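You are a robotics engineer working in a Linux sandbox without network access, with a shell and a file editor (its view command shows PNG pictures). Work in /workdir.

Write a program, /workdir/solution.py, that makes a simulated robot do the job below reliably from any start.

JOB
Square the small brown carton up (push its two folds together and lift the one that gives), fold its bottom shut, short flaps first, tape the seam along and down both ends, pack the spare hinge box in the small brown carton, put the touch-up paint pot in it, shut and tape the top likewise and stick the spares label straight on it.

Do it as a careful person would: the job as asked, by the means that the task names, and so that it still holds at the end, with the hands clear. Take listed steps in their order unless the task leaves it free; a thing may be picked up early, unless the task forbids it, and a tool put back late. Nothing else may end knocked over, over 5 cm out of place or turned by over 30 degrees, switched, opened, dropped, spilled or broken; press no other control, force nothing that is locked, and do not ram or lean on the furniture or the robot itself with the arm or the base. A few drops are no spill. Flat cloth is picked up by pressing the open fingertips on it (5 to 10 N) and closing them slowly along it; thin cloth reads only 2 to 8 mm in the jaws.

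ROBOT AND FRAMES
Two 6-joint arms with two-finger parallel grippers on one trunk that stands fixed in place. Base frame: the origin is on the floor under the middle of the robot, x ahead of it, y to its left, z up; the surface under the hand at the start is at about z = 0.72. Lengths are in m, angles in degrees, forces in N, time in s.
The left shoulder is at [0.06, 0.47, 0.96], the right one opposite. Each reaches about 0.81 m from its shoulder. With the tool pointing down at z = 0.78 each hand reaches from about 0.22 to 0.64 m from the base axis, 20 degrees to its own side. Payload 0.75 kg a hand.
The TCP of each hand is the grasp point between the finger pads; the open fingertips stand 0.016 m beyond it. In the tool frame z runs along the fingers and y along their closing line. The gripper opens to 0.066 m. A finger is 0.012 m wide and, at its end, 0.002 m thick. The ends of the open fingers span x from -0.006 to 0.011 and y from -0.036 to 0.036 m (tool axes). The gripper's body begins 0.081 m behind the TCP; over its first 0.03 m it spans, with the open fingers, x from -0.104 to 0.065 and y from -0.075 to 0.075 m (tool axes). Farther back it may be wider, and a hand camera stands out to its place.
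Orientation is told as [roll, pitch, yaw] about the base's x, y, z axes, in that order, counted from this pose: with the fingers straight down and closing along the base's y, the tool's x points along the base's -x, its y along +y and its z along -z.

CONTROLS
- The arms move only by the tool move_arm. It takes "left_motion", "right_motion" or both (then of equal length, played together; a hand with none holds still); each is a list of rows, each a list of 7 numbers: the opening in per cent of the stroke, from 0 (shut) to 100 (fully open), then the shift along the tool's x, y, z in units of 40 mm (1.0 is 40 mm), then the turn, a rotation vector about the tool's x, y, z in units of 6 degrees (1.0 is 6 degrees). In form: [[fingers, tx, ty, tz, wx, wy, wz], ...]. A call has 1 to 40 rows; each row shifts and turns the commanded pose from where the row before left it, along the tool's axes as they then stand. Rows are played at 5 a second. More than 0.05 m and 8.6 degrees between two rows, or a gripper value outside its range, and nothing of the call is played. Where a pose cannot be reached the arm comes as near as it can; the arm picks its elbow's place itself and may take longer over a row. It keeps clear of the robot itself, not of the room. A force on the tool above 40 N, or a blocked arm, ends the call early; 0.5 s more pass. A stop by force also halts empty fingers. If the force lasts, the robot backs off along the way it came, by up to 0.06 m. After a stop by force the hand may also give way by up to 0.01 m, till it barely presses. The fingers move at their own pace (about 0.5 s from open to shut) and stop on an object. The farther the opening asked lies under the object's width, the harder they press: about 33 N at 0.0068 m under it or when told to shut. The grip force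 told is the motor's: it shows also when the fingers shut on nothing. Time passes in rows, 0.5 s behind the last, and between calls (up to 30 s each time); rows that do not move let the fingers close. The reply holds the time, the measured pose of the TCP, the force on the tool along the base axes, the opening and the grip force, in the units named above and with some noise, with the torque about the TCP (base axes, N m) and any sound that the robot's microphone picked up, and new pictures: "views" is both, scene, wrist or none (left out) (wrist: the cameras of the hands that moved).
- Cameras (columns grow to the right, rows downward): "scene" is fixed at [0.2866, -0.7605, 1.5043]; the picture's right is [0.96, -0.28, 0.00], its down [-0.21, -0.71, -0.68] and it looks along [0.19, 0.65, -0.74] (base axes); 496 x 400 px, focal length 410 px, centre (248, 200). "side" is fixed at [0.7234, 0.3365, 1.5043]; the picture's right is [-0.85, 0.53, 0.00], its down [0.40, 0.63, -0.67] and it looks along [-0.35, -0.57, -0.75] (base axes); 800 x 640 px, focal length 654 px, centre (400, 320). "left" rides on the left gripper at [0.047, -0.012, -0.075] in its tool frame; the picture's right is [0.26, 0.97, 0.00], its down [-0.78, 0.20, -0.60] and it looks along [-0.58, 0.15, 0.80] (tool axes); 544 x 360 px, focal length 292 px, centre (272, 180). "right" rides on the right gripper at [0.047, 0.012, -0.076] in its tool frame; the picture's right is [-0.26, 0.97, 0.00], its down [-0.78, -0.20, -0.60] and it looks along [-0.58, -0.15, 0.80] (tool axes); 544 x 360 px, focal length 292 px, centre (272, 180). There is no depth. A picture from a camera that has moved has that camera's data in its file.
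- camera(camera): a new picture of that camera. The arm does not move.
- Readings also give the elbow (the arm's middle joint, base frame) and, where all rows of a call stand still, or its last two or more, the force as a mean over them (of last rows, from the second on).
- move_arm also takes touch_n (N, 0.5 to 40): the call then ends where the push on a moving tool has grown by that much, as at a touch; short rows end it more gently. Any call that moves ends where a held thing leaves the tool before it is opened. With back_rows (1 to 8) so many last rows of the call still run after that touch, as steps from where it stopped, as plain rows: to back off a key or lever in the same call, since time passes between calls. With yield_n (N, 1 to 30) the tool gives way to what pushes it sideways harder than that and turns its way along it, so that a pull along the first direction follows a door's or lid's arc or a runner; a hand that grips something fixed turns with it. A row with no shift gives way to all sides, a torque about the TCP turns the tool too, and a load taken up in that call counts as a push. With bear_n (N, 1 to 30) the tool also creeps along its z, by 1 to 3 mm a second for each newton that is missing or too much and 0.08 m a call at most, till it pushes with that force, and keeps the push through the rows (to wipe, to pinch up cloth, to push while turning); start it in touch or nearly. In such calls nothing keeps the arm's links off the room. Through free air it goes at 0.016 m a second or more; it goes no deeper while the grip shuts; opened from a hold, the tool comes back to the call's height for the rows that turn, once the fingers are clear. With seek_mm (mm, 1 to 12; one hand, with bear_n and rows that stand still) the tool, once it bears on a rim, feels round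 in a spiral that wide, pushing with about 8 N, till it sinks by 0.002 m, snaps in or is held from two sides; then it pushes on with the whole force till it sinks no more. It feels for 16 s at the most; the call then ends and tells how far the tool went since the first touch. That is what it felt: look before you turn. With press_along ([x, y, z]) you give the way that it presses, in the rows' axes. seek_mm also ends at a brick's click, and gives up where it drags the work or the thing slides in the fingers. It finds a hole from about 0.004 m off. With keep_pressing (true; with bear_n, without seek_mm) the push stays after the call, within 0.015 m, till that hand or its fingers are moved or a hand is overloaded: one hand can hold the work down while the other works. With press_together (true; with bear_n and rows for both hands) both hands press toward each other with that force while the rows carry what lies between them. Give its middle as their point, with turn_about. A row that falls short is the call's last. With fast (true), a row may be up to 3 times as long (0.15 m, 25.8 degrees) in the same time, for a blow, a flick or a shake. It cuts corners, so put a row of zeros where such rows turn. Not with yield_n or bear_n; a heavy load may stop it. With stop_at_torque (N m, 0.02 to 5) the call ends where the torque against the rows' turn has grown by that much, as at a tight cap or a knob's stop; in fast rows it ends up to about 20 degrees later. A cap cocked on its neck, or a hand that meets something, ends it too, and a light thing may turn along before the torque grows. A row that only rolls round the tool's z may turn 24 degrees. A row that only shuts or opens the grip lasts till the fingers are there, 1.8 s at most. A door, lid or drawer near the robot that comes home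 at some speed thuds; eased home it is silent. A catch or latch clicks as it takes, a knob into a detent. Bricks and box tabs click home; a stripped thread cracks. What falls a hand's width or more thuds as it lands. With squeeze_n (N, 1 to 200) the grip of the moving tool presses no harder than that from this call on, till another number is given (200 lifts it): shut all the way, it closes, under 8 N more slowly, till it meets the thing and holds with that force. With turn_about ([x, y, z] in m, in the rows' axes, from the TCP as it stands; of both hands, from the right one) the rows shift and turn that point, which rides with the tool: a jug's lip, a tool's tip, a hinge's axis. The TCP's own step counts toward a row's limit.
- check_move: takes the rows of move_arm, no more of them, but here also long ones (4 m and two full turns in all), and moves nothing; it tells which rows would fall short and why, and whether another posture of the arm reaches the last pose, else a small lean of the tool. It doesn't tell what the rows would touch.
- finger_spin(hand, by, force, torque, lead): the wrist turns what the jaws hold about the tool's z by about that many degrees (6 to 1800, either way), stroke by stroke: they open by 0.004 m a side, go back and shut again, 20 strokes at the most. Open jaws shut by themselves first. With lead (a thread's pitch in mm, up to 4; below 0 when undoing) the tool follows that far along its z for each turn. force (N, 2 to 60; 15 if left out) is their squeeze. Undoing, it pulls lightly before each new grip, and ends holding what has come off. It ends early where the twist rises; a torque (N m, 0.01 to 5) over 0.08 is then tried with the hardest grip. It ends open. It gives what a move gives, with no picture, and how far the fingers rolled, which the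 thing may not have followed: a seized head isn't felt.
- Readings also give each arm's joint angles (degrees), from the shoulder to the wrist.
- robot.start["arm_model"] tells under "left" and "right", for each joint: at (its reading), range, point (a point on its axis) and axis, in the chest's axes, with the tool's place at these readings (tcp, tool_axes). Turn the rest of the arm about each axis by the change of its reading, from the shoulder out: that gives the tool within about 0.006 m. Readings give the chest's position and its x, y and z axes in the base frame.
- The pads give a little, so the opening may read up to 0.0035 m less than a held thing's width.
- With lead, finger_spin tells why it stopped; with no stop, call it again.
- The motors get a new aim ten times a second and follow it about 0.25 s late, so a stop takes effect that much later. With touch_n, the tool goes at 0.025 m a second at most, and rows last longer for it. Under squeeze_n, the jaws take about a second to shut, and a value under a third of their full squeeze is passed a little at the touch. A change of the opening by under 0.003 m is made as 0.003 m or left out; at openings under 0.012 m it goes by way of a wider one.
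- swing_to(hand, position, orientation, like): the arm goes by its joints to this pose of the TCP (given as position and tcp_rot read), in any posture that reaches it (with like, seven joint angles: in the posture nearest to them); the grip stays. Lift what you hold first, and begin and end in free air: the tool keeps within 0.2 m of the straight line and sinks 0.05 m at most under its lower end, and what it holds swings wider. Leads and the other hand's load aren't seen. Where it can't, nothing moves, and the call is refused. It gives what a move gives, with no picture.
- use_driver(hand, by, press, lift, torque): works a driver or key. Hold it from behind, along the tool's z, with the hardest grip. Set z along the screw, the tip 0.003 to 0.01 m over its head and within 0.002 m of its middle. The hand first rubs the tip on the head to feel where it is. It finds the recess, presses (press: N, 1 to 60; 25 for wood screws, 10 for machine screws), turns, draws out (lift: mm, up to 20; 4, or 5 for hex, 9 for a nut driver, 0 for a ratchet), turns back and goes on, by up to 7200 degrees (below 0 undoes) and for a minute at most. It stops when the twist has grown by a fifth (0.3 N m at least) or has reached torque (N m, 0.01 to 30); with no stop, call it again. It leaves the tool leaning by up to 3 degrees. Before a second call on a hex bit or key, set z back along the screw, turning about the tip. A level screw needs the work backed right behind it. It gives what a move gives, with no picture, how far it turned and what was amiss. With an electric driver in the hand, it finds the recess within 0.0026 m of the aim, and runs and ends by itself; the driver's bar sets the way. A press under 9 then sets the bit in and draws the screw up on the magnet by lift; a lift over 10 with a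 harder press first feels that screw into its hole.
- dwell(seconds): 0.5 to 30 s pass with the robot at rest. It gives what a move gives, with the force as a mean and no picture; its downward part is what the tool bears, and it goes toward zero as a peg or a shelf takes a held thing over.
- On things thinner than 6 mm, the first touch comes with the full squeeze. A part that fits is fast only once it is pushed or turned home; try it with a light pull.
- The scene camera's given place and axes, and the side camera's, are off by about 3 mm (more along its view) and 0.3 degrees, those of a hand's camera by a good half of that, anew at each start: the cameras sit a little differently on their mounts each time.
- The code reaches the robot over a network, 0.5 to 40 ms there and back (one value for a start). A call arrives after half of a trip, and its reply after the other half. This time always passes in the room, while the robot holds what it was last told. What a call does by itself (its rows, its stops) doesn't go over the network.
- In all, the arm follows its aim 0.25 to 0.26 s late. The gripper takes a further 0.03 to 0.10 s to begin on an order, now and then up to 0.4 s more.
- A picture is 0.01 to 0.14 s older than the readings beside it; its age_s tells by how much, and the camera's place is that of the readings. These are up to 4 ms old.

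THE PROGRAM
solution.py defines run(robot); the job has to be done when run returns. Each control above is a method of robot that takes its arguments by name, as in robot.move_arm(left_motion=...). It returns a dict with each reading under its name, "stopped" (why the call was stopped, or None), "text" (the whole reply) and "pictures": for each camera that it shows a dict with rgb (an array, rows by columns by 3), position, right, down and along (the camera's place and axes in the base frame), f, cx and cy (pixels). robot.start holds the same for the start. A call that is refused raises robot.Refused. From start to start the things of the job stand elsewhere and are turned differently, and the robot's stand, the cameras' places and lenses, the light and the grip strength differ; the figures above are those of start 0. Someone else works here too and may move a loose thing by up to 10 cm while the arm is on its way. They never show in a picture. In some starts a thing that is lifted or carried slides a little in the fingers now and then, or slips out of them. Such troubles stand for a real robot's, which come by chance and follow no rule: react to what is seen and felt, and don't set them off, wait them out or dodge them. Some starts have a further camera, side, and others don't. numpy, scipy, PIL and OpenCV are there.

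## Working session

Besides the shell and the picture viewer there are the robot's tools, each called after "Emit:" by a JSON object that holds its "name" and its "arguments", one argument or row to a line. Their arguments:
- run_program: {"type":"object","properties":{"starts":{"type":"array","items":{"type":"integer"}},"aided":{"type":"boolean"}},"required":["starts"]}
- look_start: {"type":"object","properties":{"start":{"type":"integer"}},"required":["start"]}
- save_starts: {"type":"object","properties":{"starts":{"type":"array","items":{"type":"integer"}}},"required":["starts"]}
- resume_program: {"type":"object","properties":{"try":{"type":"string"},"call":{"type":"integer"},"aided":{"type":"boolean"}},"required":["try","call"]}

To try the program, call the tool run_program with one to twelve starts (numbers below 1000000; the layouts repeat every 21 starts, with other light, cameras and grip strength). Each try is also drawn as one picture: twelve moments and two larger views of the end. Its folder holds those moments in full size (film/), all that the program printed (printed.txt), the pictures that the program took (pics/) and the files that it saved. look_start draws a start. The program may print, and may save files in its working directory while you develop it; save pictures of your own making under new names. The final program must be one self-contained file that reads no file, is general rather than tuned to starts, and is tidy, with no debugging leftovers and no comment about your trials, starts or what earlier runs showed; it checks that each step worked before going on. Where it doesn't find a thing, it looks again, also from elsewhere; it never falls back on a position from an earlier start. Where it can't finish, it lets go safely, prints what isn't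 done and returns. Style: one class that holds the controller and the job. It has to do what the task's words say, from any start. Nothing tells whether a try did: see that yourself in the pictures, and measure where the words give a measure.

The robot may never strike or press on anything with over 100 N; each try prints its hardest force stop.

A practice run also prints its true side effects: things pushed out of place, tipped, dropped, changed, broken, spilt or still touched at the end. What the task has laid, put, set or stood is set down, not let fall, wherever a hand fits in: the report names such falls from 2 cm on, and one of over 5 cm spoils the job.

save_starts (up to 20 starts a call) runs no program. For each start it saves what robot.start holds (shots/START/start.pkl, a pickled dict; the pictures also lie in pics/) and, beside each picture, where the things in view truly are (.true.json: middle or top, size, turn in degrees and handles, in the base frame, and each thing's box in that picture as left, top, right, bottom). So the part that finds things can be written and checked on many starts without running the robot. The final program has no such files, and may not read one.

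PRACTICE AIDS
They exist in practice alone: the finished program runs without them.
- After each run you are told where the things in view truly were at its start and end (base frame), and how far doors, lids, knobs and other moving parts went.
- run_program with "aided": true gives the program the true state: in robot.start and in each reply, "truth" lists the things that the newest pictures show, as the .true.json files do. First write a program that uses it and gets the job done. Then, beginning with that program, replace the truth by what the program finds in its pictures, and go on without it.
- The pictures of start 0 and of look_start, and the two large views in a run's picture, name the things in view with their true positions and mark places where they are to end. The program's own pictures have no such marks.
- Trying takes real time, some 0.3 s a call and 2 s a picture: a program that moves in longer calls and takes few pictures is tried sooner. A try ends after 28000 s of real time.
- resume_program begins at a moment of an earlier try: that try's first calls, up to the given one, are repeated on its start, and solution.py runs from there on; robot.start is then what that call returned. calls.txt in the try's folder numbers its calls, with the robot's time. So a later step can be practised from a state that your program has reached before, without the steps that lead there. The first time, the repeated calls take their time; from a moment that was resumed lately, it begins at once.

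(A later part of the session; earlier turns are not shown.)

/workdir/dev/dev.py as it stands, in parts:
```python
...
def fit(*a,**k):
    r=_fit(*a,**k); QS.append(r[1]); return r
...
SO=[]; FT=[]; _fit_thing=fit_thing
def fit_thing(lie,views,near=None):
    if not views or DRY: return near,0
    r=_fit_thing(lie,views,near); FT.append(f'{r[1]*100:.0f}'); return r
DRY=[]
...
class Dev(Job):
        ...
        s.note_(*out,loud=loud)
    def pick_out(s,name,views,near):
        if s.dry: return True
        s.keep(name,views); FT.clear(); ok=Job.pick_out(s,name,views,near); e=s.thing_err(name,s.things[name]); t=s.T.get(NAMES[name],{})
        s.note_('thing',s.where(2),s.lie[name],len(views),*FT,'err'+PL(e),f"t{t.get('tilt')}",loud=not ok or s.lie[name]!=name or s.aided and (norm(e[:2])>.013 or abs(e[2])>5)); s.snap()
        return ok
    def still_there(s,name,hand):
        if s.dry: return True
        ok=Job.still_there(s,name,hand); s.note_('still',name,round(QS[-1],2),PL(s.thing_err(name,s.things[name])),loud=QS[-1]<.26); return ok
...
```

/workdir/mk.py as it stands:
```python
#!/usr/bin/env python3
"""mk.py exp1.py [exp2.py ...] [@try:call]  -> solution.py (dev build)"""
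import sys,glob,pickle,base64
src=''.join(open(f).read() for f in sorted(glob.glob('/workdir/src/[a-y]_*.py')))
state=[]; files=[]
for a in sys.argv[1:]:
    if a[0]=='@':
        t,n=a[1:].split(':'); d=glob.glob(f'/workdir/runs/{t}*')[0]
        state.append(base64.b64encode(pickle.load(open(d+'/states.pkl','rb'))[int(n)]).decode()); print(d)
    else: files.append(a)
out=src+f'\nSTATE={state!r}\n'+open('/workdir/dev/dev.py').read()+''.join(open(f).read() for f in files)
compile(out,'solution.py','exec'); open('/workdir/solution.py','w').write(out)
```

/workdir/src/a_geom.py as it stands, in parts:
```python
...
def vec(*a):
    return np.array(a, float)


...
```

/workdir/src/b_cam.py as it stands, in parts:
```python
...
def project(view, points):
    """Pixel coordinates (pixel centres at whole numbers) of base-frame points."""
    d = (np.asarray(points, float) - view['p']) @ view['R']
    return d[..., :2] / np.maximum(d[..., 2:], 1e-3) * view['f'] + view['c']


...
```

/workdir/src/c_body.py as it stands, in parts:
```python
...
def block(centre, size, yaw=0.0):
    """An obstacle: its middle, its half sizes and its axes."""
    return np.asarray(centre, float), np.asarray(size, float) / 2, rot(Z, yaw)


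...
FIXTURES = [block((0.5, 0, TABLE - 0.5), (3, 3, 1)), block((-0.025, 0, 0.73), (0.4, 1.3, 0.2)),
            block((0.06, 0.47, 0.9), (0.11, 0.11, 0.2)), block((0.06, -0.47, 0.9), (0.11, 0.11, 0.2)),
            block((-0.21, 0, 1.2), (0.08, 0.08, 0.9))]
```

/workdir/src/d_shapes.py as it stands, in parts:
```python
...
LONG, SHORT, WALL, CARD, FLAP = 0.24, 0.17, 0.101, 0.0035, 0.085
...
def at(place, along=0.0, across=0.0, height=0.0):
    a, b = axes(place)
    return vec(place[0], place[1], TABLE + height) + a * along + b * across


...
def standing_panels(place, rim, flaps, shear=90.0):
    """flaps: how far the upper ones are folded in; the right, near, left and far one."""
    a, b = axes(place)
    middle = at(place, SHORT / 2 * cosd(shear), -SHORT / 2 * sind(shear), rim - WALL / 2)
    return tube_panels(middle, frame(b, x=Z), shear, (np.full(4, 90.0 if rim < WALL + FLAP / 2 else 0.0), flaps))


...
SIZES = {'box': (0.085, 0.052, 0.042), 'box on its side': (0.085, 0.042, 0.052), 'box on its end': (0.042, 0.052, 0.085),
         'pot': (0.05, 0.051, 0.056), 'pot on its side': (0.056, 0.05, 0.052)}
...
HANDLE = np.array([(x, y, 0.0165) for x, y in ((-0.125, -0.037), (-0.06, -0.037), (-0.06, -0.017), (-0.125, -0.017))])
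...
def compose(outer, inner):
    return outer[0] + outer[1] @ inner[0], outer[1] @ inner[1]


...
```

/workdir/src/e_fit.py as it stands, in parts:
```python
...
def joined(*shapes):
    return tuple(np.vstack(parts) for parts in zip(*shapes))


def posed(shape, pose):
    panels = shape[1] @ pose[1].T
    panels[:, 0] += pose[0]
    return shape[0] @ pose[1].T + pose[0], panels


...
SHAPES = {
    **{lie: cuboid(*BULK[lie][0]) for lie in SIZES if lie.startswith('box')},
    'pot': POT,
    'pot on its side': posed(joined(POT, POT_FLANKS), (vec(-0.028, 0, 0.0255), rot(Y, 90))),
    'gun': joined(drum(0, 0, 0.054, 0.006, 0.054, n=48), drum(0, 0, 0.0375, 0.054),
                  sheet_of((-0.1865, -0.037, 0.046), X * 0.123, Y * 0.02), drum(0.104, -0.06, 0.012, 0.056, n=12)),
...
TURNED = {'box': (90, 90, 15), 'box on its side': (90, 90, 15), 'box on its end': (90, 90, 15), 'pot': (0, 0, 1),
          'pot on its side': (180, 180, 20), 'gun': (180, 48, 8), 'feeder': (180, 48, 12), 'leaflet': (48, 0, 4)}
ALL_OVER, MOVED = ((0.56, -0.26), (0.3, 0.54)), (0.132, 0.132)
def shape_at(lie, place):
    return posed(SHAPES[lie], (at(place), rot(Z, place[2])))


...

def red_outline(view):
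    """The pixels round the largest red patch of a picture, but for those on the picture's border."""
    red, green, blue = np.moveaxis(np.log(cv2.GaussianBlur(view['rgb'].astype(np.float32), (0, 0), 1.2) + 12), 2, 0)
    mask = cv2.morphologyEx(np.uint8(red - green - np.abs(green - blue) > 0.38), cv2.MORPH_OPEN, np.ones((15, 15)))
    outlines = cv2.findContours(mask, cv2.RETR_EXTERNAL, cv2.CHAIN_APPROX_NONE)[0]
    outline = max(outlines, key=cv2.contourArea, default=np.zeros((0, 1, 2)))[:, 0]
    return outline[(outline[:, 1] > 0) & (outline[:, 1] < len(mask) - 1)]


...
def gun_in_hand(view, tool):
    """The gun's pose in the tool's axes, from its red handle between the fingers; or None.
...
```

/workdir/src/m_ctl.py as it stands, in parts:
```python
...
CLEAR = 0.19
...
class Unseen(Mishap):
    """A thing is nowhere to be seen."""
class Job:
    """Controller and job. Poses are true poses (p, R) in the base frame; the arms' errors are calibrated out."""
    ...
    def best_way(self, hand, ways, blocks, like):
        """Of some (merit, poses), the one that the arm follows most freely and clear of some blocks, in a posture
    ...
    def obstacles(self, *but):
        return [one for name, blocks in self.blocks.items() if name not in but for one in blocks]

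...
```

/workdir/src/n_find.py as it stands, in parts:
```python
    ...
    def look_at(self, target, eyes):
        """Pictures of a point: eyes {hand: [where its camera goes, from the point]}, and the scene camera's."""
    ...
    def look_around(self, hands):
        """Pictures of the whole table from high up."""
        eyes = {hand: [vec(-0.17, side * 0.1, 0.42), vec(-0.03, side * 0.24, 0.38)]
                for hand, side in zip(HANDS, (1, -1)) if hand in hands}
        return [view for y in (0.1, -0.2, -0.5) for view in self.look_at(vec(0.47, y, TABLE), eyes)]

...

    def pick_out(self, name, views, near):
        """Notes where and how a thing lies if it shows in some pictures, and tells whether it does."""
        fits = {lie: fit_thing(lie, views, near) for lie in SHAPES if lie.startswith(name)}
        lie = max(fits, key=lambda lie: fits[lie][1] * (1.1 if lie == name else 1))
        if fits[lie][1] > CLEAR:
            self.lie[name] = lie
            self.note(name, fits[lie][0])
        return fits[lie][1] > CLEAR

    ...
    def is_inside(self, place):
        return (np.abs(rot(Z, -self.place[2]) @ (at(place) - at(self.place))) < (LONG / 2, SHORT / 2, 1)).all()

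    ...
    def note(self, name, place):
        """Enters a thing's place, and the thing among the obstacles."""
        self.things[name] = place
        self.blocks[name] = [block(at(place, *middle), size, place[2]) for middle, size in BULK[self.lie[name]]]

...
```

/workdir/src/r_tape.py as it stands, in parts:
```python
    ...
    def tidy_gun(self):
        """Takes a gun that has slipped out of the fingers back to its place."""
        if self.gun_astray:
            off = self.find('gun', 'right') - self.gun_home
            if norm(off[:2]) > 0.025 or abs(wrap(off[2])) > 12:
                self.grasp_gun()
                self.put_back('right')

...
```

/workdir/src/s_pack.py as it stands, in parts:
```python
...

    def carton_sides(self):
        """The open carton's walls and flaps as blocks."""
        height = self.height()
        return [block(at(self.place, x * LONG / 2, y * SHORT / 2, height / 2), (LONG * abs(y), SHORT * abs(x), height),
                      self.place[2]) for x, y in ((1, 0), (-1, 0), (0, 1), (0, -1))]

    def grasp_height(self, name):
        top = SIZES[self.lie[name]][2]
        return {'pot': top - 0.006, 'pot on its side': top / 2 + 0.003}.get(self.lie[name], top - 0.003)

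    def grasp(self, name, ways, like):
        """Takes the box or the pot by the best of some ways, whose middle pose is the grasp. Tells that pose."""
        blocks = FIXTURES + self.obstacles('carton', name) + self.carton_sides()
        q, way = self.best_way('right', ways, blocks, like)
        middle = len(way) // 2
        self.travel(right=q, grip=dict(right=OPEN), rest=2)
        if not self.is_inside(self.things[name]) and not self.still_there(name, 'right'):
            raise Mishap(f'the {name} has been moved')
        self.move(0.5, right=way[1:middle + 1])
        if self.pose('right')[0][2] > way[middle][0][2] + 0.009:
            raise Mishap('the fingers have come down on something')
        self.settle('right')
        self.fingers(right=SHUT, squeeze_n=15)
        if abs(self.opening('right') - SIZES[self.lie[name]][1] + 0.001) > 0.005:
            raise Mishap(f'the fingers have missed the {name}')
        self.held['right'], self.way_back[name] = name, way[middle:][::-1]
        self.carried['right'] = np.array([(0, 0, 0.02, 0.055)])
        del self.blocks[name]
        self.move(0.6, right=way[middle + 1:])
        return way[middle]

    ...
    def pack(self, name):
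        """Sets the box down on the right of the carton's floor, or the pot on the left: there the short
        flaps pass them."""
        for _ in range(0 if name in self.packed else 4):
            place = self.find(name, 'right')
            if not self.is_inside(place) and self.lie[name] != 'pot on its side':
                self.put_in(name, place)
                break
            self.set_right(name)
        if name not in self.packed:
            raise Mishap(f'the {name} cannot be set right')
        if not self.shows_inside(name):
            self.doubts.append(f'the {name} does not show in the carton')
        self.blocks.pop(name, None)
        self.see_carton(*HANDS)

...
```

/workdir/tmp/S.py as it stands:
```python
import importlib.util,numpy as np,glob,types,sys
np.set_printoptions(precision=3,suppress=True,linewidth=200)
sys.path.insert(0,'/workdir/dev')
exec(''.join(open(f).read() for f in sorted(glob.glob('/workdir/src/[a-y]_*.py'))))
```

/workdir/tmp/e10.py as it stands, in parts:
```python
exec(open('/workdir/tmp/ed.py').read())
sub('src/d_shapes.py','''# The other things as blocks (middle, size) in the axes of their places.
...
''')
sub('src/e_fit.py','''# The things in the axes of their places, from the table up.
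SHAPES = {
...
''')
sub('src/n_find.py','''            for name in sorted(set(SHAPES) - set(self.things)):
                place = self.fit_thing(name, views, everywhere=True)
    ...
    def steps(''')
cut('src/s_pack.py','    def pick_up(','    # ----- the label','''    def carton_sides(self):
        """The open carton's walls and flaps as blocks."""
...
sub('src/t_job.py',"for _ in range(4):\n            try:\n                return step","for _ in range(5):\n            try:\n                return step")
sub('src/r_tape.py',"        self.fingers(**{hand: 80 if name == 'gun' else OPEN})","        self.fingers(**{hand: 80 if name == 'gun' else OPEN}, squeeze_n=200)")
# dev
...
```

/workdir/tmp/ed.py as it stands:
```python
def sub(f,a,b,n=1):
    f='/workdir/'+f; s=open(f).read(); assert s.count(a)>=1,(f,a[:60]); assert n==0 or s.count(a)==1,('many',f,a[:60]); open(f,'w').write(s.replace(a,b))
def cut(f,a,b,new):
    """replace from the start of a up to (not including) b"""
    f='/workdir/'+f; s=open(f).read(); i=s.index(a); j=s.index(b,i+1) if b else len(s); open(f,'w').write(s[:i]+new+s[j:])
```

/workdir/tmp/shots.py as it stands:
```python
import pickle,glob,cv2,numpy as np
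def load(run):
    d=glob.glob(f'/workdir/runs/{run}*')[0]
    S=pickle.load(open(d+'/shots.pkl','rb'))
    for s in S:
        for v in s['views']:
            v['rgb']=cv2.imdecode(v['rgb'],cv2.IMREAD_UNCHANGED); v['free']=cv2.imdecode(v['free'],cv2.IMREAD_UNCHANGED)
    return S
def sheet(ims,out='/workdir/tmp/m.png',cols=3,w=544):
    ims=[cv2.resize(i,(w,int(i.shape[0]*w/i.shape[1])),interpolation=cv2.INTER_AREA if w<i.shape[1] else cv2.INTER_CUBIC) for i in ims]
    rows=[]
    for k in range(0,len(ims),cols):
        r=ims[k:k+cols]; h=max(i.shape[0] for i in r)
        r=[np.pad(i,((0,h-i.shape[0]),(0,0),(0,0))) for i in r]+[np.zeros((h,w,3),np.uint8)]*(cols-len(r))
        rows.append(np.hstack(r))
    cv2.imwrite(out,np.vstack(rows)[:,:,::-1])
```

```bash
cd /workdir; cp -r src old/src_083; cat > tmp/e1.py <<'EOF'
exec(open('/workdir/tmp/ed.py').read())
cut('src/s_pack.py','    def carton_sides(self):','    def grasp_height','''    def carton_sides(self):
        """All that lies beyond the open carton's walls and flaps, up to their height, as blocks."""
        height = self.height()
        return [block(at(self.place, x * (LONG / 2 + 0.2), y * (SHORT / 2 + 0.2), height / 2), (0.4, 0.4, height), self.place[2])
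                for x, y in ((1, 0), (-1, 0), (0, 1), (0, -1))]

''')
sub('src/s_pack.py','''        blocks = FIXTURES + self.obstacles('carton', name) + self.carton_sides()
        q, way = self.best_way('right', ways, blocks, like)
''','''        inside = self.is_inside(self.things[name])
        q, way = self.best_way('right', ways, FIXTURES + (self.carton_sides() if inside else self.obstacles(name)), like)
''')
sub('src/s_pack.py',"if not self.is_inside(self.things[name]) and not self.still_there","if not inside and not self.still_there")
sub('src/s_pack.py',"if not self.shows_inside(name):","if not self.shows_inside(name, CLEAR):")
cut('src/n_find.py','    def pick_out(self','    def still_there','''    def pick_out(self, name, views, near, least=CLEAR, walls=None):
        """Notes where and how a thing lies if it shows in some pictures, and tells whether it does:
        on the table, or else between the carton's walls."""
        fits = {lie: fit_thing(lie, views, near, walls) for lie in SHAPES if lie.startswith(name)}
        lie = max(fits, key=lambda lie: fits[lie][1] * (1.1 if lie == name else 1))
        place, quality = fits[lie]
        shows = quality > least and self.is_inside(place) == (walls is not None)
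        if shows:
            self.lie[name] = lie
            self.note(name, place)
        return shows

    def shows_inside(self, name, least):
        """Looks into the open carton for the box or the pot."""
        views = self.look_at(at(self.place, height=0.03), dict(right=[vec(-0.09, 0, 0.33), vec(0.05, 0, 0.33)]))
        panels = standing_panels(self.place, self.rim, self.flaps)
        return self.pick_out(name, [view for view in views if view['name'] == 'right'], self.place, least,
                             np.vstack([panels[::3], panels[2::3]]))

    def find(self, name, hand):
        """Looks for a thing from above where it was last seen, failing that all over the table and in the carton."""
        near, side = self.things[name], 1 if hand == 'left' else -1
        views = self.look_at(at(near, height=0.03), {hand: [vec(-0.1, 0, 0.3), vec(-0.02, side * 0.16, 0.27)]})
        if not (self.pick_out(name, views, near) or self.pick_out(name, views + self.look_around([hand]), None)
                or name in SIZES and self.shows_inside(name, 0.14)):
            raise Unseen(f'the {name} is not to be seen')
        return self.things[name]

''')
cut('src/e_fit.py','def fit_thing(','def red_outline','''def fit_thing(lie, views, near=None, walls=None):
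    """Where a thing shows best in some pictures, and how well: anywhere on the table, near a place,
    or on the floor of a carton with these walls."""
    def inside(place):
        return joined(posed(shape_at(lie, place), (Z * 0.005, np.eye(3))), (np.zeros((0, 2, 3)), walls))

    first, later, step = TURNED[lie]
    if walls is not None:
        return fit(views, inside, near, (0.1, 0.1, first), (0.012, 0.012, step))
    guess, spans = ((*ALL_OVER[0], -90), (*ALL_OVER[1], first)) if near is None else (near, (*MOVED, later))
    return fit(views, lambda place: shape_at(lie, place), guess, spans, (0.012, 0.012, step))


''')
sub('dev/dev.py','''def fit_thing(lie,views,near=None):
    if not views or DRY: return near,0
    r=_fit_thing(lie,views,near)''','''def fit_thing(lie,views,near=None,walls=None):
    if not views or DRY: return near,0
    r=_fit_thing(lie,views,near,walls)''')
sub('dev/dev.py','def pick_out(s,name,views,near):','def pick_out(s,name,views,near,*a):')
sub('dev/dev.py','ok=Job.pick_out(s,name,views,near);','ok=Job.pick_out(s,name,views,near,*a);')
sub('src/r_tape.py','''        if self.gun_astray:
            off = self.find('gun', 'right') - self.gun_home
''','''        if self.gun_astray:
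            off = self.find('gun', 'right') - self.gun_home
''')
EOF
python3 tmp/e1.py; ./mk.py dev/x.py && time ./dryall.sh
```

```text
real	3m28.299s
user	6m47.306s
sys	0m5.028s
```

Emit:
{"name": "run_program", "arguments": {
  "starts": [1,7,11,15,16,17],
  "aided": true
}}

```text
start 1: the program ran to its end; ended at 1403 s after 767 calls; force stops 1, the hardest at 42 N; side effects: none; picture: runs/084_start1/film.png
truly, at the start (base frame, m): spare hinge box middle [0.399, -0.408, 0.741], turned -171.0 degrees; small brown carton inside top [0.358, 0.013, 0.808], turned -100.0 degrees; touch-up paint pot middle [0.533, -0.387, 0.748], turned -106.0 degrees; spares label middle [0.528, 0.165, 0.795], turned -92.0 degrees; small brown carton right top flap middle [0.453, -0.213, 0.725], turned to -0.0 degrees (shut 90.0, open 0.0); small brown carton back top flap middle [0.464, -0.179, 0.732], turned to 0.0 degrees (shut 90.0, open 0.0); small brown carton back wall middle [0.371, -0.162, 0.732], turned to 178.0 degrees (shut 90.0, open 0.0); small brown carton left bottom flap middle [0.32, 0.056, 0.729], turned to 0.0 degrees (shut 90.0, open 0.0); small brown carton left wall middle [0.408, 0.04, 0.729], turned to 2.0 degrees (shut 90.0, open 0.0); small brown carton front bottom flap middle [0.31, 0.022, 0.722], turned to 0.0 degrees (shut 90.0, open 0.0); small brown carton left top flap middle [0.497, 0.024, 0.729], turned to 0.0 degrees (shut 90.0, open 0.0); small brown carton back bottom flap middle [0.279, -0.145, 0.732], turned to 0.0 degrees (shut 90.0, open 0.0); small brown carton front top flap middle [0.494, -0.012, 0.722], turned to 0.0 degrees (shut 90.0, open 0.0); carton leaflet middle [0.689, -0.128, 0.853], turned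 -88.0 degrees; label feeder middle [0.554, 0.165, 0.757], turned -92.0 degrees; red tape gun middle [0.428, -0.551, 0.749], turned 9.0 degrees
truly, at the end (base frame, m): small brown carton middle [0.329, -0.161, 0.772], turned 147.0 degrees; spare hinge box middle [0.352, -0.12, 0.745], turned 57.0 degrees; small brown carton inside top [0.376, -0.088, 0.728], turned 147.0 degrees; touch-up paint pot middle [0.403, -0.051, 0.751], turned -95.0 degrees; spares label middle [0.398, -0.053, 0.824], turned -124.0 degrees; small brown carton front top flap middle [0.352, -0.125, 0.822], turned to 90.7 degrees (shut 90.0, open 0.0); red tape gun middle [0.43, -0.549, 0.749], turned 8.0 degrees; small brown carton left top flap middle [0.443, -0.132, 0.812], turned to 100.1 degrees (shut 90.0, open 0.0)
truly, parts that move: small brown carton right top flap turns from 90 (shut) to 0 (open) degrees: -0 at the start, -0 to 166.5 on the way, 99.7 at the end; small brown carton back top flap turns from 90 (shut) to 0 (open) degrees: 0 at the start, -1.5 to 90.9 on the way, 90.8 at the end; small brown carton back wall turns from 90 (shut) to 0 (open) degrees: 178 at the start, 45 to 178 on the way, 90 at the end; small brown carton left bottom flap turns from 90 (shut) to 0 (open) degrees: 0 at the start, 0 to 170.5 on the way, 99.9 at the end; small brown carton left wall turns from 90 (shut) to 0 (open) degrees: 2 at the start, 2 to 135 on the way, 90 at the end; small brown carton front bottom flap turns from 90 (shut) to 0 (open) degrees: 0 at the start, -4.8 to 91.6 on the way, 90.2 at the end; small brown carton left top flap turns from 90 (shut) to 0 (open) degrees: 0 at the start, 0 to 167 on the way, 100.1 at the end; small brown carton back bottom flap turns from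 90 (shut) to 0 (open) degrees: 0 at the start, -2.9 to 91.8 on the way, 90 at the end
#25 all [0 0 0] box[3 0 1] feeder[2 2 0] gun[2 2 -1] leaflet[3 2 0] pot[2 1 0]
#45 STOP plant:1407 stopped in row 5 (right hand): the force on the tool passed its limit at 42 N (the reading
Going on after a mishap: stopped in row 5 (right hand): the force on the tool passed its limit at 42 N (the readings are from after the stop); the commanded pose is now the measured one.
#45 RECOVER ['square_up:1494', 'crack:1424', 'plant:1407', 'move:993', 'play:2315', 'play:976', 'take_stop:817'] C[353 -60 722] -96 t0 w2
#232 gun in hand [-85 -25 -8] 34.4 true [-84 -25 -7] 41.6 roller err [-2 -1 24]
#282 tape 0.02 0.27
#282 tape -0.02 0.02
#282 tape 0.05 0.17
#282 tape -0.05 0.06
#282 tape 0.08 0.14
#282 tape -0.08 0.4
#282 tape 0.11 0.09
#282 tape -0.11 0.28
#282 tape 0.1365 0.02
#282 tape -0.1365 0.0
#282 tape 0.1585 0.01
#282 tape -0.1585 0.02
#327 gun in hand [-85 -25 -9] 30.3 true [-83 -25 -8] 38.3 roller err [-1 -1 27]
#375 tape 0.02 0.01
#375 tape -0.02 0.02
#375 tape 0.05 0.02
#375 tape -0.05 0.02
#375 tape 0.08 0.03
#375 tape -0.08 0.38
#375 tape 0.11 0.0
#375 tape -0.11 0.21
#375 tape 0.1365 0.0
#375 tape 0.1585 0.01
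#422 gun in hand [-84 -25 -8] 41.1 true [-84 -25 -7] 41.1 roller err [0 -1 1]
#482 see turn_over:1998 [372 -82 -4] 89 off [32 -2 0] q [23 24] 0:72/8 2:77/12 err [-2 1 0] 90 [91 105 91 105]
#659 gun in hand [-83 -25 -11] 37.3 true [-83 -25 -10] 37.8 roller err [-1 -3 2]
#761 label -0.5 0.37 [376 -88 -33][91 100 91 100] label[-1 41 -1] inhand[-182 77 232] y-124.0 t1
The carton is packed, taped and labelled.

start 7: the program ran to its end; ended at 1065 s after 570 calls; force stops 0; side effects: none; picture: runs/084_start7/film.png
truly, at the start (base frame, m): small brown carton middle [0.362, -0.089, 0.722], turned -76.0 degrees; spare hinge box middle [0.392, -0.448, 0.741], turned 49.0 degrees; small brown carton inside top [0.319, -0.1, 0.808], turned -76.0 degrees; touch-up paint pot middle [0.536, -0.436, 0.748], turned -85.0 degrees; spares label middle [0.521, 0.103, 0.795], turned -86.0 degrees; small brown carton left wall middle [0.354, -0.055, 0.729], turned to 2.0 degrees (shut 90.0, open 0.0); small brown carton left top flap middle [0.441, -0.033, 0.729], turned to 0.0 degrees (shut 90.0, open 0.0); small brown carton back bottom flap middle [0.312, -0.277, 0.732], turned to 0.0 degrees (shut 90.0, open 0.0); small brown carton left bottom flap middle [0.266, -0.077, 0.729], turned to 0.0 degrees (shut 90.0, open 0.0); small brown carton back wall middle [0.403, -0.254, 0.732], turned to 178.0 degrees (shut 90.0, open 0.0); small brown carton front top flap middle [0.453, -0.066, 0.722], turned to 0.0 degrees (shut 90.0, open 0.0); small brown carton front bottom flap middle [0.271, -0.112, 0.722], turned to 0.0 degrees (shut 90.0, open 0.0); label feeder middle [0.547, 0.105, 0.757], turned -86.0 degrees; small brown carton right top flap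 middle [0.499, -0.266, 0.725], turned to -0.0 degrees (shut 90.0, open 0.0); small brown carton back top flap middle [0.494, -0.231, 0.732], turned to 0.0 degrees (shut 90.0, open 0.0); red tape gun middle [0.44, -0.59, 0.749], turned 1.0 degrees
truly, at the end (base frame, m): small brown carton middle [0.34, -0.166, 0.772], turned 147.0 degrees; spare hinge box middle [0.364, -0.12, 0.744], turned 57.0 degrees; small brown carton inside top [0.387, -0.093, 0.728], turned 147.0 degrees; touch-up paint pot middle [0.407, -0.055, 0.751], turned -74.0 degrees; spares label middle [0.407, -0.056, 0.825], turned -122.0 degrees; small brown carton front top flap middle [0.363, -0.13, 0.823], turned to 90.3 degrees (shut 90.0, open 0.0); small brown carton left top flap middle [0.45, -0.135, 0.815], turned to 96.1 degrees (shut 90.0, open 0.0)
truly, parts that move: small brown carton left wall turns from 90 (shut) to 0 (open) degrees: 2 at the start, 2 to 135 on the way, 87.8 at the end; small brown carton left top flap turns from 90 (shut) to 0 (open) degrees: 0 at the start, 0 to 168.1 on the way, 96.1 at the end; small brown carton back bottom flap turns from 90 (shut) to 0 (open) degrees: 0 at the start, -2.1 to 90.6 on the way, 90 at the end; small brown carton left bottom flap turns from 90 (shut) to 0 (open) degrees: 0 at the start, 0 to 170 on the way, 99.2 at the end; small brown carton back wall turns from 90 (shut) to 0 (open) degrees: 178 at the start, 45 to 178 on the way, 92.2 at the end; small brown carton front top flap turns from 90 (shut) to 0 (open) degrees: 0 at the start, -1 to 90.4 on the way, 90.3 at the end; small brown carton front bottom flap turns from 90 (shut) to 0 (open) degrees: 0 at the start, -9.3 to 90.6 on the way, 90 at the end; small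 brown carton right top flap turns from 90 (shut) to 0 (open) degrees: -0 at the start, -0 to 169.1 on the way, 101.4 at the end
#25 all [-1 -2 0] box[-5 -1 -1] feeder[0 -2 0] gun[-4 1 -1] leaflet[-1 -2 -1] pot[-6 -2 0]
#217 gun in hand [-87 -25 -7] 47.5 true [-86 -24 -1] 47.5 roller err [0 -1 6]
#456 gun in hand [-84 -25 -6] 54.3 true [-83 -24 -1] 54.3 roller err [1 -1 4]
#564 label 0.8 0.23 [384 -91 -33][90 101 90 96] label[0 42 0] inhand[-168 92 237] y-122.0 t1
The carton is packed, taped and labelled.

start 11: the program ran to its end; ended at 1065 s after 575 calls; force stops 0; side effects: none; picture: runs/084_start11/film.png
truly, at the start (base frame, m): small brown carton middle [0.448, -0.113, 0.722], turned -83.0 degrees; spare hinge box middle [0.4, -0.456, 0.741], turned -5.0 degrees; small brown carton inside top [0.404, -0.118, 0.808], turned -83.0 degrees; touch-up paint pot middle [0.512, -0.449, 0.748], turned -113.0 degrees; spares label middle [0.528, 0.122, 0.795], turned -101.0 degrees; small brown carton left bottom flap middle [0.355, -0.088, 0.729], turned to 0.0 degrees (shut 90.0, open 0.0); small brown carton front bottom flap middle [0.355, -0.123, 0.722], turned to 0.0 degrees (shut 90.0, open 0.0); small brown carton left wall middle [0.444, -0.078, 0.729], turned to 2.0 degrees (shut 90.0, open 0.0); small brown carton back bottom flap middle [0.374, -0.292, 0.732], turned to 0.0 degrees (shut 90.0, open 0.0); small brown carton back wall middle [0.468, -0.282, 0.732], turned to 178.0 degrees (shut 90.0, open 0.0); small brown carton left top flap middle [0.534, -0.068, 0.729], turned to 0.0 degrees (shut 90.0, open 0.0); small brown carton back top flap middle [0.561, -0.271, 0.732], turned to 0.0 degrees (shut 90.0, open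 0.0); small brown carton front top flap middle [0.542, -0.102, 0.722], turned to 0.0 degrees (shut 90.0, open 0.0); label feeder middle [0.554, 0.117, 0.757], turned -101.0 degrees; red tape gun middle [0.471, -0.62, 0.749], turned -4.0 degrees; carton leaflet middle [0.71, -0.291, 0.853], turned -81.0 degrees
truly, at the end (base frame, m): small brown carton middle [0.339, -0.17, 0.772], turned 146.0 degrees; spare hinge box middle [0.367, -0.126, 0.744], turned -124.0 degrees; touch-up paint pot middle [0.407, -0.061, 0.751], turned -101.0 degrees; spares label middle [0.41, -0.063, 0.825], turned -124.0 degrees; small brown carton front top flap middle [0.363, -0.134, 0.823], turned to 90.4 degrees (shut 90.0, open 0.0); small brown carton left top flap middle [0.451, -0.142, 0.814], turned to 97.0 degrees (shut 90.0, open 0.0)
truly, parts that move: small brown carton left bottom flap turns from 90 (shut) to 0 (open) degrees: 0 at the start, -0.4 to 171 on the way, 99 at the end; small brown carton front bottom flap turns from 90 (shut) to 0 (open) degrees: 0 at the start, -6.8 to 90.7 on the way, 90 at the end; small brown carton left wall turns from 90 (shut) to 0 (open) degrees: 2 at the start, 2 to 135 on the way, 88.3 at the end; small brown carton back bottom flap turns from 90 (shut) to 0 (open) degrees: 0 at the start, -2 to 90.6 on the way, 90 at the end; small brown carton back wall turns from 90 (shut) to 0 (open) degrees: 178 at the start, 45 to 178 on the way, 91.7 at the end; small brown carton left top flap turns from 90 (shut) to 0 (open) degrees: 0 at the start, -0.6 to 166.5 on the way, 97 at the end; small brown carton back top flap turns from 90 (shut) to 0 (open) degrees: 0 at the start, -1.7 to 90.7 on the way, 90.6 at the end; small brown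 carton front top flap turns from 90 (shut) to 0 (open) degrees: 0 at the start, -0.4 to 90.6 on the way, 90.4 at the end
#25 all [3 3 0] box[6 2 1] feeder[1 6 2] gun[8 6 0] leaflet[6 5 0] pot[6 3 0]
#215 gun in hand [-81 -25 -8] 51.4 true [-84 -24 -11] 51.4 roller err [-3 0 -4]
#459 gun in hand [-82 -24 -9] 51.1 true [-85 -25 -12] 50.6 roller err [-2 1 -5]
#569 label 0.2 0.32 [386 -96 -34][90 101 91 97] label[1 41 0] inhand[-195 60 227] y-124.0 t1
The carton is packed, taped and labelled.

start 15: the program ran to its end; ended at 1027 s after 546 calls; force stops 0; side effects: none; picture: runs/084_start15/film.png
truly, at the start (base frame, m): small brown carton middle [0.417, -0.101, 0.722], turned -82.0 degrees; spare hinge box middle [0.427, -0.437, 0.741], turned -19.0 degrees; small brown carton inside top [0.373, -0.107, 0.808], turned -82.0 degrees; touch-up paint pot middle [0.597, -0.444, 0.748], turned -98.0 degrees; spares label middle [0.539, 0.149, 0.795], turned -75.0 degrees; small brown carton left bottom flap middle [0.323, -0.079, 0.729], turned to 0.0 degrees (shut 90.0, open 0.0); small brown carton left wall middle [0.412, -0.066, 0.729], turned to 2.0 degrees (shut 90.0, open 0.0); small brown carton front bottom flap middle [0.324, -0.114, 0.722], turned to 0.0 degrees (shut 90.0, open 0.0); small brown carton left top flap middle [0.502, -0.054, 0.729], turned to 0.0 degrees (shut 90.0, open 0.0); small brown carton front top flap middle [0.51, -0.089, 0.722], turned to 0.0 degrees (shut 90.0, open 0.0); small brown carton back bottom flap middle [0.347, -0.282, 0.732], turned to 0.0 degrees (shut 90.0, open 0.0); small brown carton back wall middle [0.44, -0.27, 0.732], turned to 178.0 degrees (shut 90.0, open 0.0); label feeder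 middle [0.564, 0.156, 0.757], turned -75.0 degrees; small brown carton right top flap middle [0.534, -0.292, 0.725], turned to -0.0 degrees (shut 90.0, open 0.0); small brown carton back top flap middle [0.533, -0.257, 0.732], turned to 0.0 degrees (shut 90.0, open 0.0); red tape gun middle [0.485, -0.564, 0.749], turned 2.0 degrees
truly, at the end (base frame, m): small brown carton middle [0.338, -0.159, 0.772], turned 146.0 degrees; spare hinge box middle [0.364, -0.118, 0.744], turned -124.0 degrees; small brown carton inside top [0.387, -0.088, 0.728], turned 146.0 degrees; touch-up paint pot middle [0.412, -0.05, 0.751], turned -88.0 degrees; spares label middle [0.408, -0.052, 0.825], turned -125.0 degrees; small brown carton front top flap middle [0.363, -0.124, 0.823], turned to 90.4 degrees (shut 90.0, open 0.0); small brown carton left top flap middle [0.45, -0.132, 0.813], turned to 98.0 degrees (shut 90.0, open 0.0)
truly, parts that move: small brown carton left bottom flap turns from 90 (shut) to 0 (open) degrees: 0 at the start, 0 to 169.7 on the way, 98.5 at the end; small brown carton left wall turns from 90 (shut) to 0 (open) degrees: 2 at the start, 2 to 135 on the way, 88.3 at the end; small brown carton front bottom flap turns from 90 (shut) to 0 (open) degrees: 0 at the start, -0.9 to 90.7 on the way, 90 at the end; small brown carton left top flap turns from 90 (shut) to 0 (open) degrees: 0 at the start, 0 to 166.8 on the way, 98 at the end; small brown carton front top flap turns from 90 (shut) to 0 (open) degrees: 0 at the start, -0.6 to 90.6 on the way, 90.4 at the end; small brown carton back bottom flap turns from 90 (shut) to 0 (open) degrees: 0 at the start, 0 to 90.5 on the way, 90 at the end; small brown carton back wall turns from 90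 (shut) to 0 (open) degrees: 178 at the start, 45 to 178 on the way, 91.7 at the end; small brown carton right top flap turns from 90 (shut) to 0 (open) degrees: -0 at the start, -0 to 166.5 on the way, 101.8 at the end
#25 all [4 -1 0] box[6 2 0] feeder[3 3 0] gun[7 4 0] leaflet[6 4 0] pot[5 3 0]
#200 gun in hand [-81 -26 -7] 38.2 true [-80 -25 -9] 41.0 roller err [1 2 7]
#435 gun in hand [-82 -26 -7] 37.5 true [-80 -24 -9] 38.3 roller err [1 1 0]
#540 label -1.1 0.32 [385 -86 -34][90 102 91 98] label[-1 41 0] inhand[-181 70 234] y-125.0 t1
The carton is packed, taped and labelled.

start 16: the program ran to its end; ended at 1080 s after 569 calls; force stops 0; side effects: none; picture: runs/084_start16/film.png
truly, at the start (base frame, m): small brown carton middle [0.391, -0.12, 0.722], turned -98.0 degrees; spare hinge box middle [0.395, -0.442, 0.741], turned -10.0 degrees; small brown carton inside top [0.347, -0.114, 0.808], turned -98.0 degrees; touch-up paint pot middle [0.55, -0.453, 0.748], turned -82.0 degrees; spares label middle [0.497, 0.126, 0.795], turned -90.0 degrees; small brown carton left bottom flap middle [0.307, -0.073, 0.729], turned to 0.0 degrees (shut 90.0, open 0.0); small brown carton front bottom flap middle [0.298, -0.107, 0.722], turned to 0.0 degrees (shut 90.0, open 0.0); small brown carton left wall middle [0.396, -0.085, 0.729], turned to 2.0 degrees (shut 90.0, open 0.0); red tape gun middle [0.46, -0.583, 0.749], turned -8.0 degrees; small brown carton back wall middle [0.369, -0.288, 0.732], turned to 178.0 degrees (shut 90.0, open 0.0); small brown carton back top flap middle [0.462, -0.301, 0.732], turned to 0.0 degrees (shut 90.0, open 0.0); small brown carton left top flap middle [0.485, -0.097, 0.729], turned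 to 0.0 degrees (shut 90.0, open 0.0); small brown carton back bottom flap middle [0.276, -0.275, 0.732], turned to 0.0 degrees (shut 90.0, open 0.0); label feeder middle [0.523, 0.126, 0.757], turned -90.0 degrees; small brown carton front top flap middle [0.484, -0.132, 0.722], turned to 0.0 degrees (shut 90.0, open 0.0)
truly, at the end (base frame, m): small brown carton middle [0.328, -0.162, 0.772], turned 148.0 degrees; spare hinge box middle [0.354, -0.122, 0.744], turned -120.0 degrees; small brown carton inside top [0.374, -0.088, 0.728], turned 148.0 degrees; touch-up paint pot middle [0.394, -0.05, 0.751], turned -69.0 degrees; spares label middle [0.39, -0.054, 0.825], turned -121.0 degrees; small brown carton front top flap middle [0.351, -0.125, 0.823], turned to 90.3 degrees (shut 90.0, open 0.0); small brown carton left top flap middle [0.437, -0.129, 0.813], turned to 98.2 degrees (shut 90.0, open 0.0)
truly, parts that move: small brown carton left bottom flap turns from 90 (shut) to 0 (open) degrees: 0 at the start, 0 to 170.9 on the way, 99.5 at the end; small brown carton front bottom flap turns from 90 (shut) to 0 (open) degrees: 0 at the start, -3.4 to 90.6 on the way, 90 at the end; small brown carton left wall turns from 90 (shut) to 0 (open) degrees: 2 at the start, 2 to 135 on the way, 87.7 at the end; small brown carton back wall turns from 90 (shut) to 0 (open) degrees: 178 at the start, 45 to 178 on the way, 92.3 at the end; small brown carton back top flap turns from 90 (shut) to 0 (open) degrees: 0 at the start, -2.3 to 90.7 on the way, 90.6 at the end; small brown carton left top flap turns from 90 (shut) to 0 (open) degrees: 0 at the start, 0 to 166.5 on the way, 98.2 at the end; small brown carton back bottom flap turns from 90 (shut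) to 0 (open) degrees: 0 at the start, -2.3 to 90.5 on the way, 90 at the end; small brown carton front top flap turns from 90 (shut) to 0 (open) degrees: 0 at the start, -0.5 to 90.5 on the way, 90.3 at the end
#25 all [-3 -4 0] box[-5 -3 -1] feeder[-1 -4 0] gun[-5 -3 -1] leaflet[-1 -5 0] pot[-6 -4 0]
#206 gun in hand [-83 -27 -9] 51.1 true [-84 -28 -3] 50.6 roller err [-1 -1 4]
#450 gun in hand [-79 -27 -11] 50.8 true [-81 -28 -3] 50.3 roller err [-2 -1 6]
#563 label 1.2 0.35 [371 -86 -32][90 103 91 98] label[-1 37 0] inhand[-169 82 233] y-121.0 t1
The carton is packed, taped and labelled.

start 17: the program ran to its end; ended at 1050 s after 573 calls; force stops 0; side effects: none; picture: runs/084_start17/film.png
truly, at the start (base frame, m): small brown carton middle [0.46, -0.055, 0.722], turned -90.0 degrees; spare hinge box middle [0.455, -0.417, 0.741], turned -151.0 degrees; small brown carton inside top [0.415, -0.055, 0.808], turned -90.0 degrees; touch-up paint pot middle [0.59, -0.41, 0.748], turned -90.0 degrees; spares label middle [0.544, 0.16, 0.795], turned -90.0 degrees; small brown carton right wall middle [0.46, -0.26, 0.725], turned to 2.0 degrees (shut 90.0, open 0.0); small brown carton back wall middle [0.46, -0.225, 0.732], turned to 178.0 degrees (shut 90.0, open 0.0); small brown carton right top flap middle [0.55, -0.26, 0.725], turned to -0.0 degrees (shut 90.0, open 0.0); small brown carton back top flap middle [0.554, -0.225, 0.732], turned to 0.0 degrees (shut 90.0, open 0.0); small brown carton right bottom flap middle [0.37, -0.26, 0.725], turned to -0.0 degrees (shut 90.0, open 0.0); small brown carton back bottom flap middle [0.366, -0.225, 0.732], turned to 0.0 degrees (shut 90.0, open 0.0); small brown carton left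 bottom flap middle [0.37, -0.02, 0.729], turned to 0.0 degrees (shut 90.0, open 0.0); red tape gun middle [0.471, -0.537, 0.749], turned 0.0 degrees; small brown carton front bottom flap middle [0.366, -0.055, 0.722], turned to 0.0 degrees (shut 90.0, open 0.0); small brown carton left wall middle [0.46, -0.02, 0.729], turned to 2.0 degrees (shut 90.0, open 0.0); carton leaflet middle [0.77, -0.19, 0.853], turned -90.0 degrees
truly, at the end (base frame, m): small brown carton middle [0.337, -0.17, 0.772], turned 147.0 degrees; spare hinge box middle [0.363, -0.127, 0.744], turned -124.0 degrees; small brown carton inside top [0.385, -0.098, 0.728], turned 147.0 degrees; touch-up paint pot middle [0.405, -0.061, 0.751], turned -79.0 degrees; spares label middle [0.405, -0.057, 0.825], turned -122.0 degrees; small brown carton front top flap middle [0.361, -0.134, 0.823], turned to 90.3 degrees (shut 90.0, open 0.0); small brown carton left top flap middle [0.448, -0.141, 0.815], turned to 95.9 degrees (shut 90.0, open 0.0)
truly, parts that move: small brown carton right wall turns from 90 (shut) to 0 (open) degrees: 2 at the start, 2 to 135 on the way, 88.1 at the end; small brown carton back wall turns from 90 (shut) to 0 (open) degrees: 178 at the start, 45 to 178 on the way, 91.9 at the end; small brown carton right top flap turns from 90 (shut) to 0 (open) degrees: -0 at the start, -0 to 168.9 on the way, 102.5 at the end; small brown carton back top flap turns from 90 (shut) to 0 (open) degrees: 0 at the start, -1.7 to 90.6 on the way, 90.6 at the end; small brown carton right bottom flap turns from 90 (shut) to 0 (open) degrees: -0 at the start, -0.5 to 170.2 on the way, 95.6 at the end; small brown carton back bottom flap turns from 90 (shut) to 0 (open) degrees: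 0 at the start, -4.8 to 90.6 on the way, 90 at the end; small brown carton left bottom flap turns from 90 (shut) to 0 (open) degrees: 0 at the start, 0 to 170.5 on the way, 99.2 at the end; small brown carton front bottom flap turns from 90 (shut) to 0 (open) degrees: 0 at the start, -2 to 90.7 on the way, 90 at the end
#25 all [2 1 0] box[3 2 1] feeder[3 1 0] gun[3 4 0] leaflet[5 4 0] pot[4 2 0]
#196 STOP grasp_gun:1788 stopped in row 8 (right hand): the held thing left the tool; the commanded pose is now the
Taking the gun again: the gun has slipped out of the fingers.
#221 gun in hand [-83 -27 -11] 51.1 true [-82 -28 -11] 50.4 roller err [1 0 -2]
#457 gun in hand [-82 -27 -6] 53.5 true [-81 -28 -7] 53.1 roller err [1 1 -2]
#567 label 0.8 0.33 [383 -96 -33][90 102 91 96] label[-3 45 0] inhand[-181 72 229] y-122.0 t1
The carton is packed, taped and labelled.
```

```bash
cd /workdir; cat tmp/P.py; ls tmp/*.py | tr '\n' ' '; grep -h "gun in hand" runs/084_start1/trace.txt runs/084_start15/trace.txt; grep -l gun_in_hand tmp/*.py
```

```text
exec(open('/workdir/tmp/S.py').read())
import time,pickle,os
sys.path.insert(0,'/workdir/tmp')
from shots import load,sheet
NAMES=dict(box='spare hinge box',pot='touch-up paint pot',gun='red tape gun',feeder='spares label',leaflet='carton leaflet')
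def I(v,k=1): return '['+' '.join(str(int(round(x*k))) for x in v)+']'
def PL(p): return I((p[0]*1000,p[1]*1000,*p[2:]))
def true_carton(T):
    C=T['C']; shear=T['C left wall']['now']
    if C['tilt']<30 or C['tilt']>150: return dict(lying=True,place=vec(*C['centre'][:2],wrap(C['yaw']+90)),shear=shear)
    g=lambda k:vec(*T['C '+k]['centre']); l,r=g('left wall'),g('right wall'); m=(l+r)/2
    a=(r-l)*vec(1,1,0); sign=1 if a[0]-a[1]>0 else -1; a=a*sign
    up='bottom' if g('back bottom flap')[2]>g('back top flap')[2] else 'top'
    side=lambda k:(g('back wall')-m)@np.cross(Z,a)>0
    order=['back' if not side(0) else 'front','left' if sign>0 else 'right','back' if side(0) else 'front','right' if sign>0 else 'left']
    return dict(lying=False,place=vec(*m[:2],heading(a)),shear=shear,rim=HIGH_RIM if m[2]>.82 else LOW_RIM,flaps=vec(*[T[f'C {k} {up} flap']['now'] for k in order]))
def draw(v,shapes,zoom=1):
    im=cv2.resize(v['rgb'],None,fx=zoom,fy=zoom,interpolation=cv2.INTER_CUBIC)
    for sh,col in zip(shapes,[(0,255,0),(255,0,255),(0,255,255),(255,255,0),(255,0,0),(0,0,255)]*3):
        m,s=pieces(sh[0],.006); k=in_sight(v['p'],m,sh[1])&((m-v['p'])@v['R'][:,2]>.02)
        for u in (project(v,m[k])+.5)*zoom-.5:
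            if abs(u).max()<5000: cv2.circle(im,tuple(np.int32(np.round(u))),1 if zoom>1 else 0,col,-1)
    return im
def true_thing(T,name):
    t=T[NAMES[name]]; p=vec(*t['centre'][:2],t['yaw']); return moved(p,.036,.009) if name=='gun' else p
def thing_err(T,name,x):
    e=x-true_thing(T,name); e[2]=wrap(e[2],dict(box=180,pot=1).get(name,360)); return e
def job(s):
    j=Job.__new__(Job); j.__dict__.update(things={},blocks={},lying=True,shear=2.,held=dict(left=None,right=None)); j.__dict__.update({k:v for k,v in s['state'].items() if v is not None}); return j
tmp/P.py tmp/S.py tmp/cal1.py tmp/crop.py tmp/design.py tmp/e1.py tmp/e10.py tmp/e2.py tmp/e3.py tmp/e4.py tmp/e5.py tmp/e6.py tmp/e7.py tmp/e8.py tmp/e9.py tmp/ed.py tmp/fit.py tmp/fit2.py tmp/fit3.py tmp/fitk.py tmp/fk1.py tmp/fk2.py tmp/g.py tmp/g1.py tmp/gk.py tmp/k.py tmp/lag.py tmp/lagf.py tmp/lagq.py tmp/lay.py tmp/mast.py tmp/plan.py tmp/q.py tmp/sag.py tmp/shots.py tmp/stiff.py tmp/t.py tmp/t1.py tmp/t10.py tmp/t11.py tmp/t12.py tmp/t13.py tmp/t14.py tmp/t15.py tmp/t16.py tmp/t17.py tmp/t18.py tmp/t19.py tmp/t2.py tmp/t20.py tmp/t21.py tmp/t22.py tmp/t23.py tmp/t24.py tmp/t25.py tmp/t26.py tmp/t27.py tmp/t3.py tmp/t4.py tmp/t5.py tmp/t6.py tmp/t7.py tmp/t8.py tmp/t9.py tmp/tails.py tmp/tp.py tmp/tr.py tmp/two.py tmp/v.py tmp/v1.py #226 gun in hand [-77 -25 -7] 39.3 true [-80 -26 -4] 40.4 roller err [-4 -1 6]
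#232 gun in hand [-85 -25 -8] 34.4 true [-84 -25 -7] 41.6 roller err [-2 -1 24]
#321 gun in hand [-78 -25 -8] 36.9 true [-78 -26 -6] 38.1 roller err [-1 -1 5]
#327 gun in hand [-85 -25 -9] 30.3 true [-83 -25 -8] 38.3 roller err [-1 -1 27]
#416 gun in hand [-79 -25 -6] 38.8 true [-80 -26 -4] 39.6 roller err [-1 0 5]
#422 gun in hand [-84 -25 -8] 41.1 true [-84 -25 -7] 41.1 roller err [0 -1 1]
#653 gun in hand [-79 -25 -9] 36.9 true [-80 -26 -7] 38.3 roller err [-2 -3 7]
#659 gun in hand [-83 -25 -11] 37.3 true [-83 -25 -10] 37.8 roller err [-1 -3 2]
#194 gun in hand [-79 -26 -8] 39.6 true [-75 -27 -7] 40.9 roller err [3 0 6]
#200 gun in hand [-81 -26 -7] 38.2 true [-80 -25 -9] 41.0 roller err [1 2 7]
#429 gun in hand [-79 -26 -8] 36.9 true [-77 -26 -7] 38.0 roller err [3 0 5]
#435 gun in hand [-82 -26 -7] 37.5 true [-80 -24 -9] 38.3 roller err [1 1 0]
tmp/e8.py
tmp/e9.py
tmp/t13.py
```

```bash
cd /workdir; cat tmp/t13.py; cat tmp/shots.py; cat > tmp/t28.py <<'EOF'
exec(open('/workdir/tmp/P.py').read())
ims=[]
for run,ns in (('084_start1',(232,327,422,659)),('084_start15',(200,435))):
  for s in load(run):
    if s['kind']=='gun held' and min(abs(s['n']-n) for n in ns)<3 and s['run' if 'run' in s else 'kind']:
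        v=s['views'][0]; im=v['rgb'].copy(); o=red_outline(v)
        im[o[:,1],o[:,0]]=(255,255,0)
        h=gun_in_hand(v,s['tool'])
        for hh,col in ((s['in_hand'],(0,255,0)),(h,(0,255,255))):
            p,R=compose(s['tool'],hh); c=project(v,p+HANDLE@R.T)
            cv2.polylines(im,[np.int32(np.round(c))],False,col,1)
        ims.append(im)
sheet(ims[:6],cols=2,w=544)
EOF
python3 tmp/t28.py
```

```text
exec(open('/workdir/tmp/P.py').read())
for run in sys.argv[1:]:
    S=load(run); out=[run]
    for i,s in enumerate(S):
        j=job(s); V=s['views']; j.load={}; j.point={}; j.carried={}; j.doubts=[]
        if s['kind'] in('gun held','gun closed'):
            j.look=lambda n:V[0]; j.pose=lambda h:fk('right',V[0]['q'],j.error['right'][6:]); j.see_gun_in_hand(); h=s['in_hand']
            if run<'074': h=compose(h,(vec(.036,.009,0),np.eye(3)))
            out+=['|',round(np.degrees(np.arcsin(j.in_hand[1][2,0])),1),round(np.degrees(np.arcsin(h[1][2,0])),1),I(inverse(j.in_hand)[0]-GUN_GRASP[0],1000),I(h[1].T@(j.in_hand[0]+j.in_hand[1]@ROLLER-h[0]-h[1]@ROLLER),1000)]
    print(*out)
import pickle,glob,cv2,numpy as np
def load(run):
    d=glob.glob(f'/workdir/runs/{run}*')[0]
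    S=pickle.load(open(d+'/shots.pkl','rb'))
    for s in S:
        for v in s['views']:
            v['rgb']=cv2.imdecode(v['rgb'],cv2.IMREAD_UNCHANGED); v['free']=cv2.imdecode(v['free'],cv2.IMREAD_UNCHANGED)
    return S
def sheet(ims,out='/workdir/tmp/m.png',cols=3,w=544):
    ims=[cv2.resize(i,(w,int(i.shape[0]*w/i.shape[1])),interpolation=cv2.INTER_AREA if w<i.shape[1] else cv2.INTER_CUBIC) for i in ims]
    rows=[]
    for k in range(0,len(ims),cols):
        r=ims[k:k+cols]; h=max(i.shape[0] for i in r)
        r=[np.pad(i,((0,h-i.shape[0]),(0,0),(0,0))) for i in r]+[np.zeros((h,w,3),np.uint8)]*(cols-len(r))
        rows.append(np.hstack(r))
    cv2.imwrite(out,np.vstack(rows)[:,:,::-1])
```

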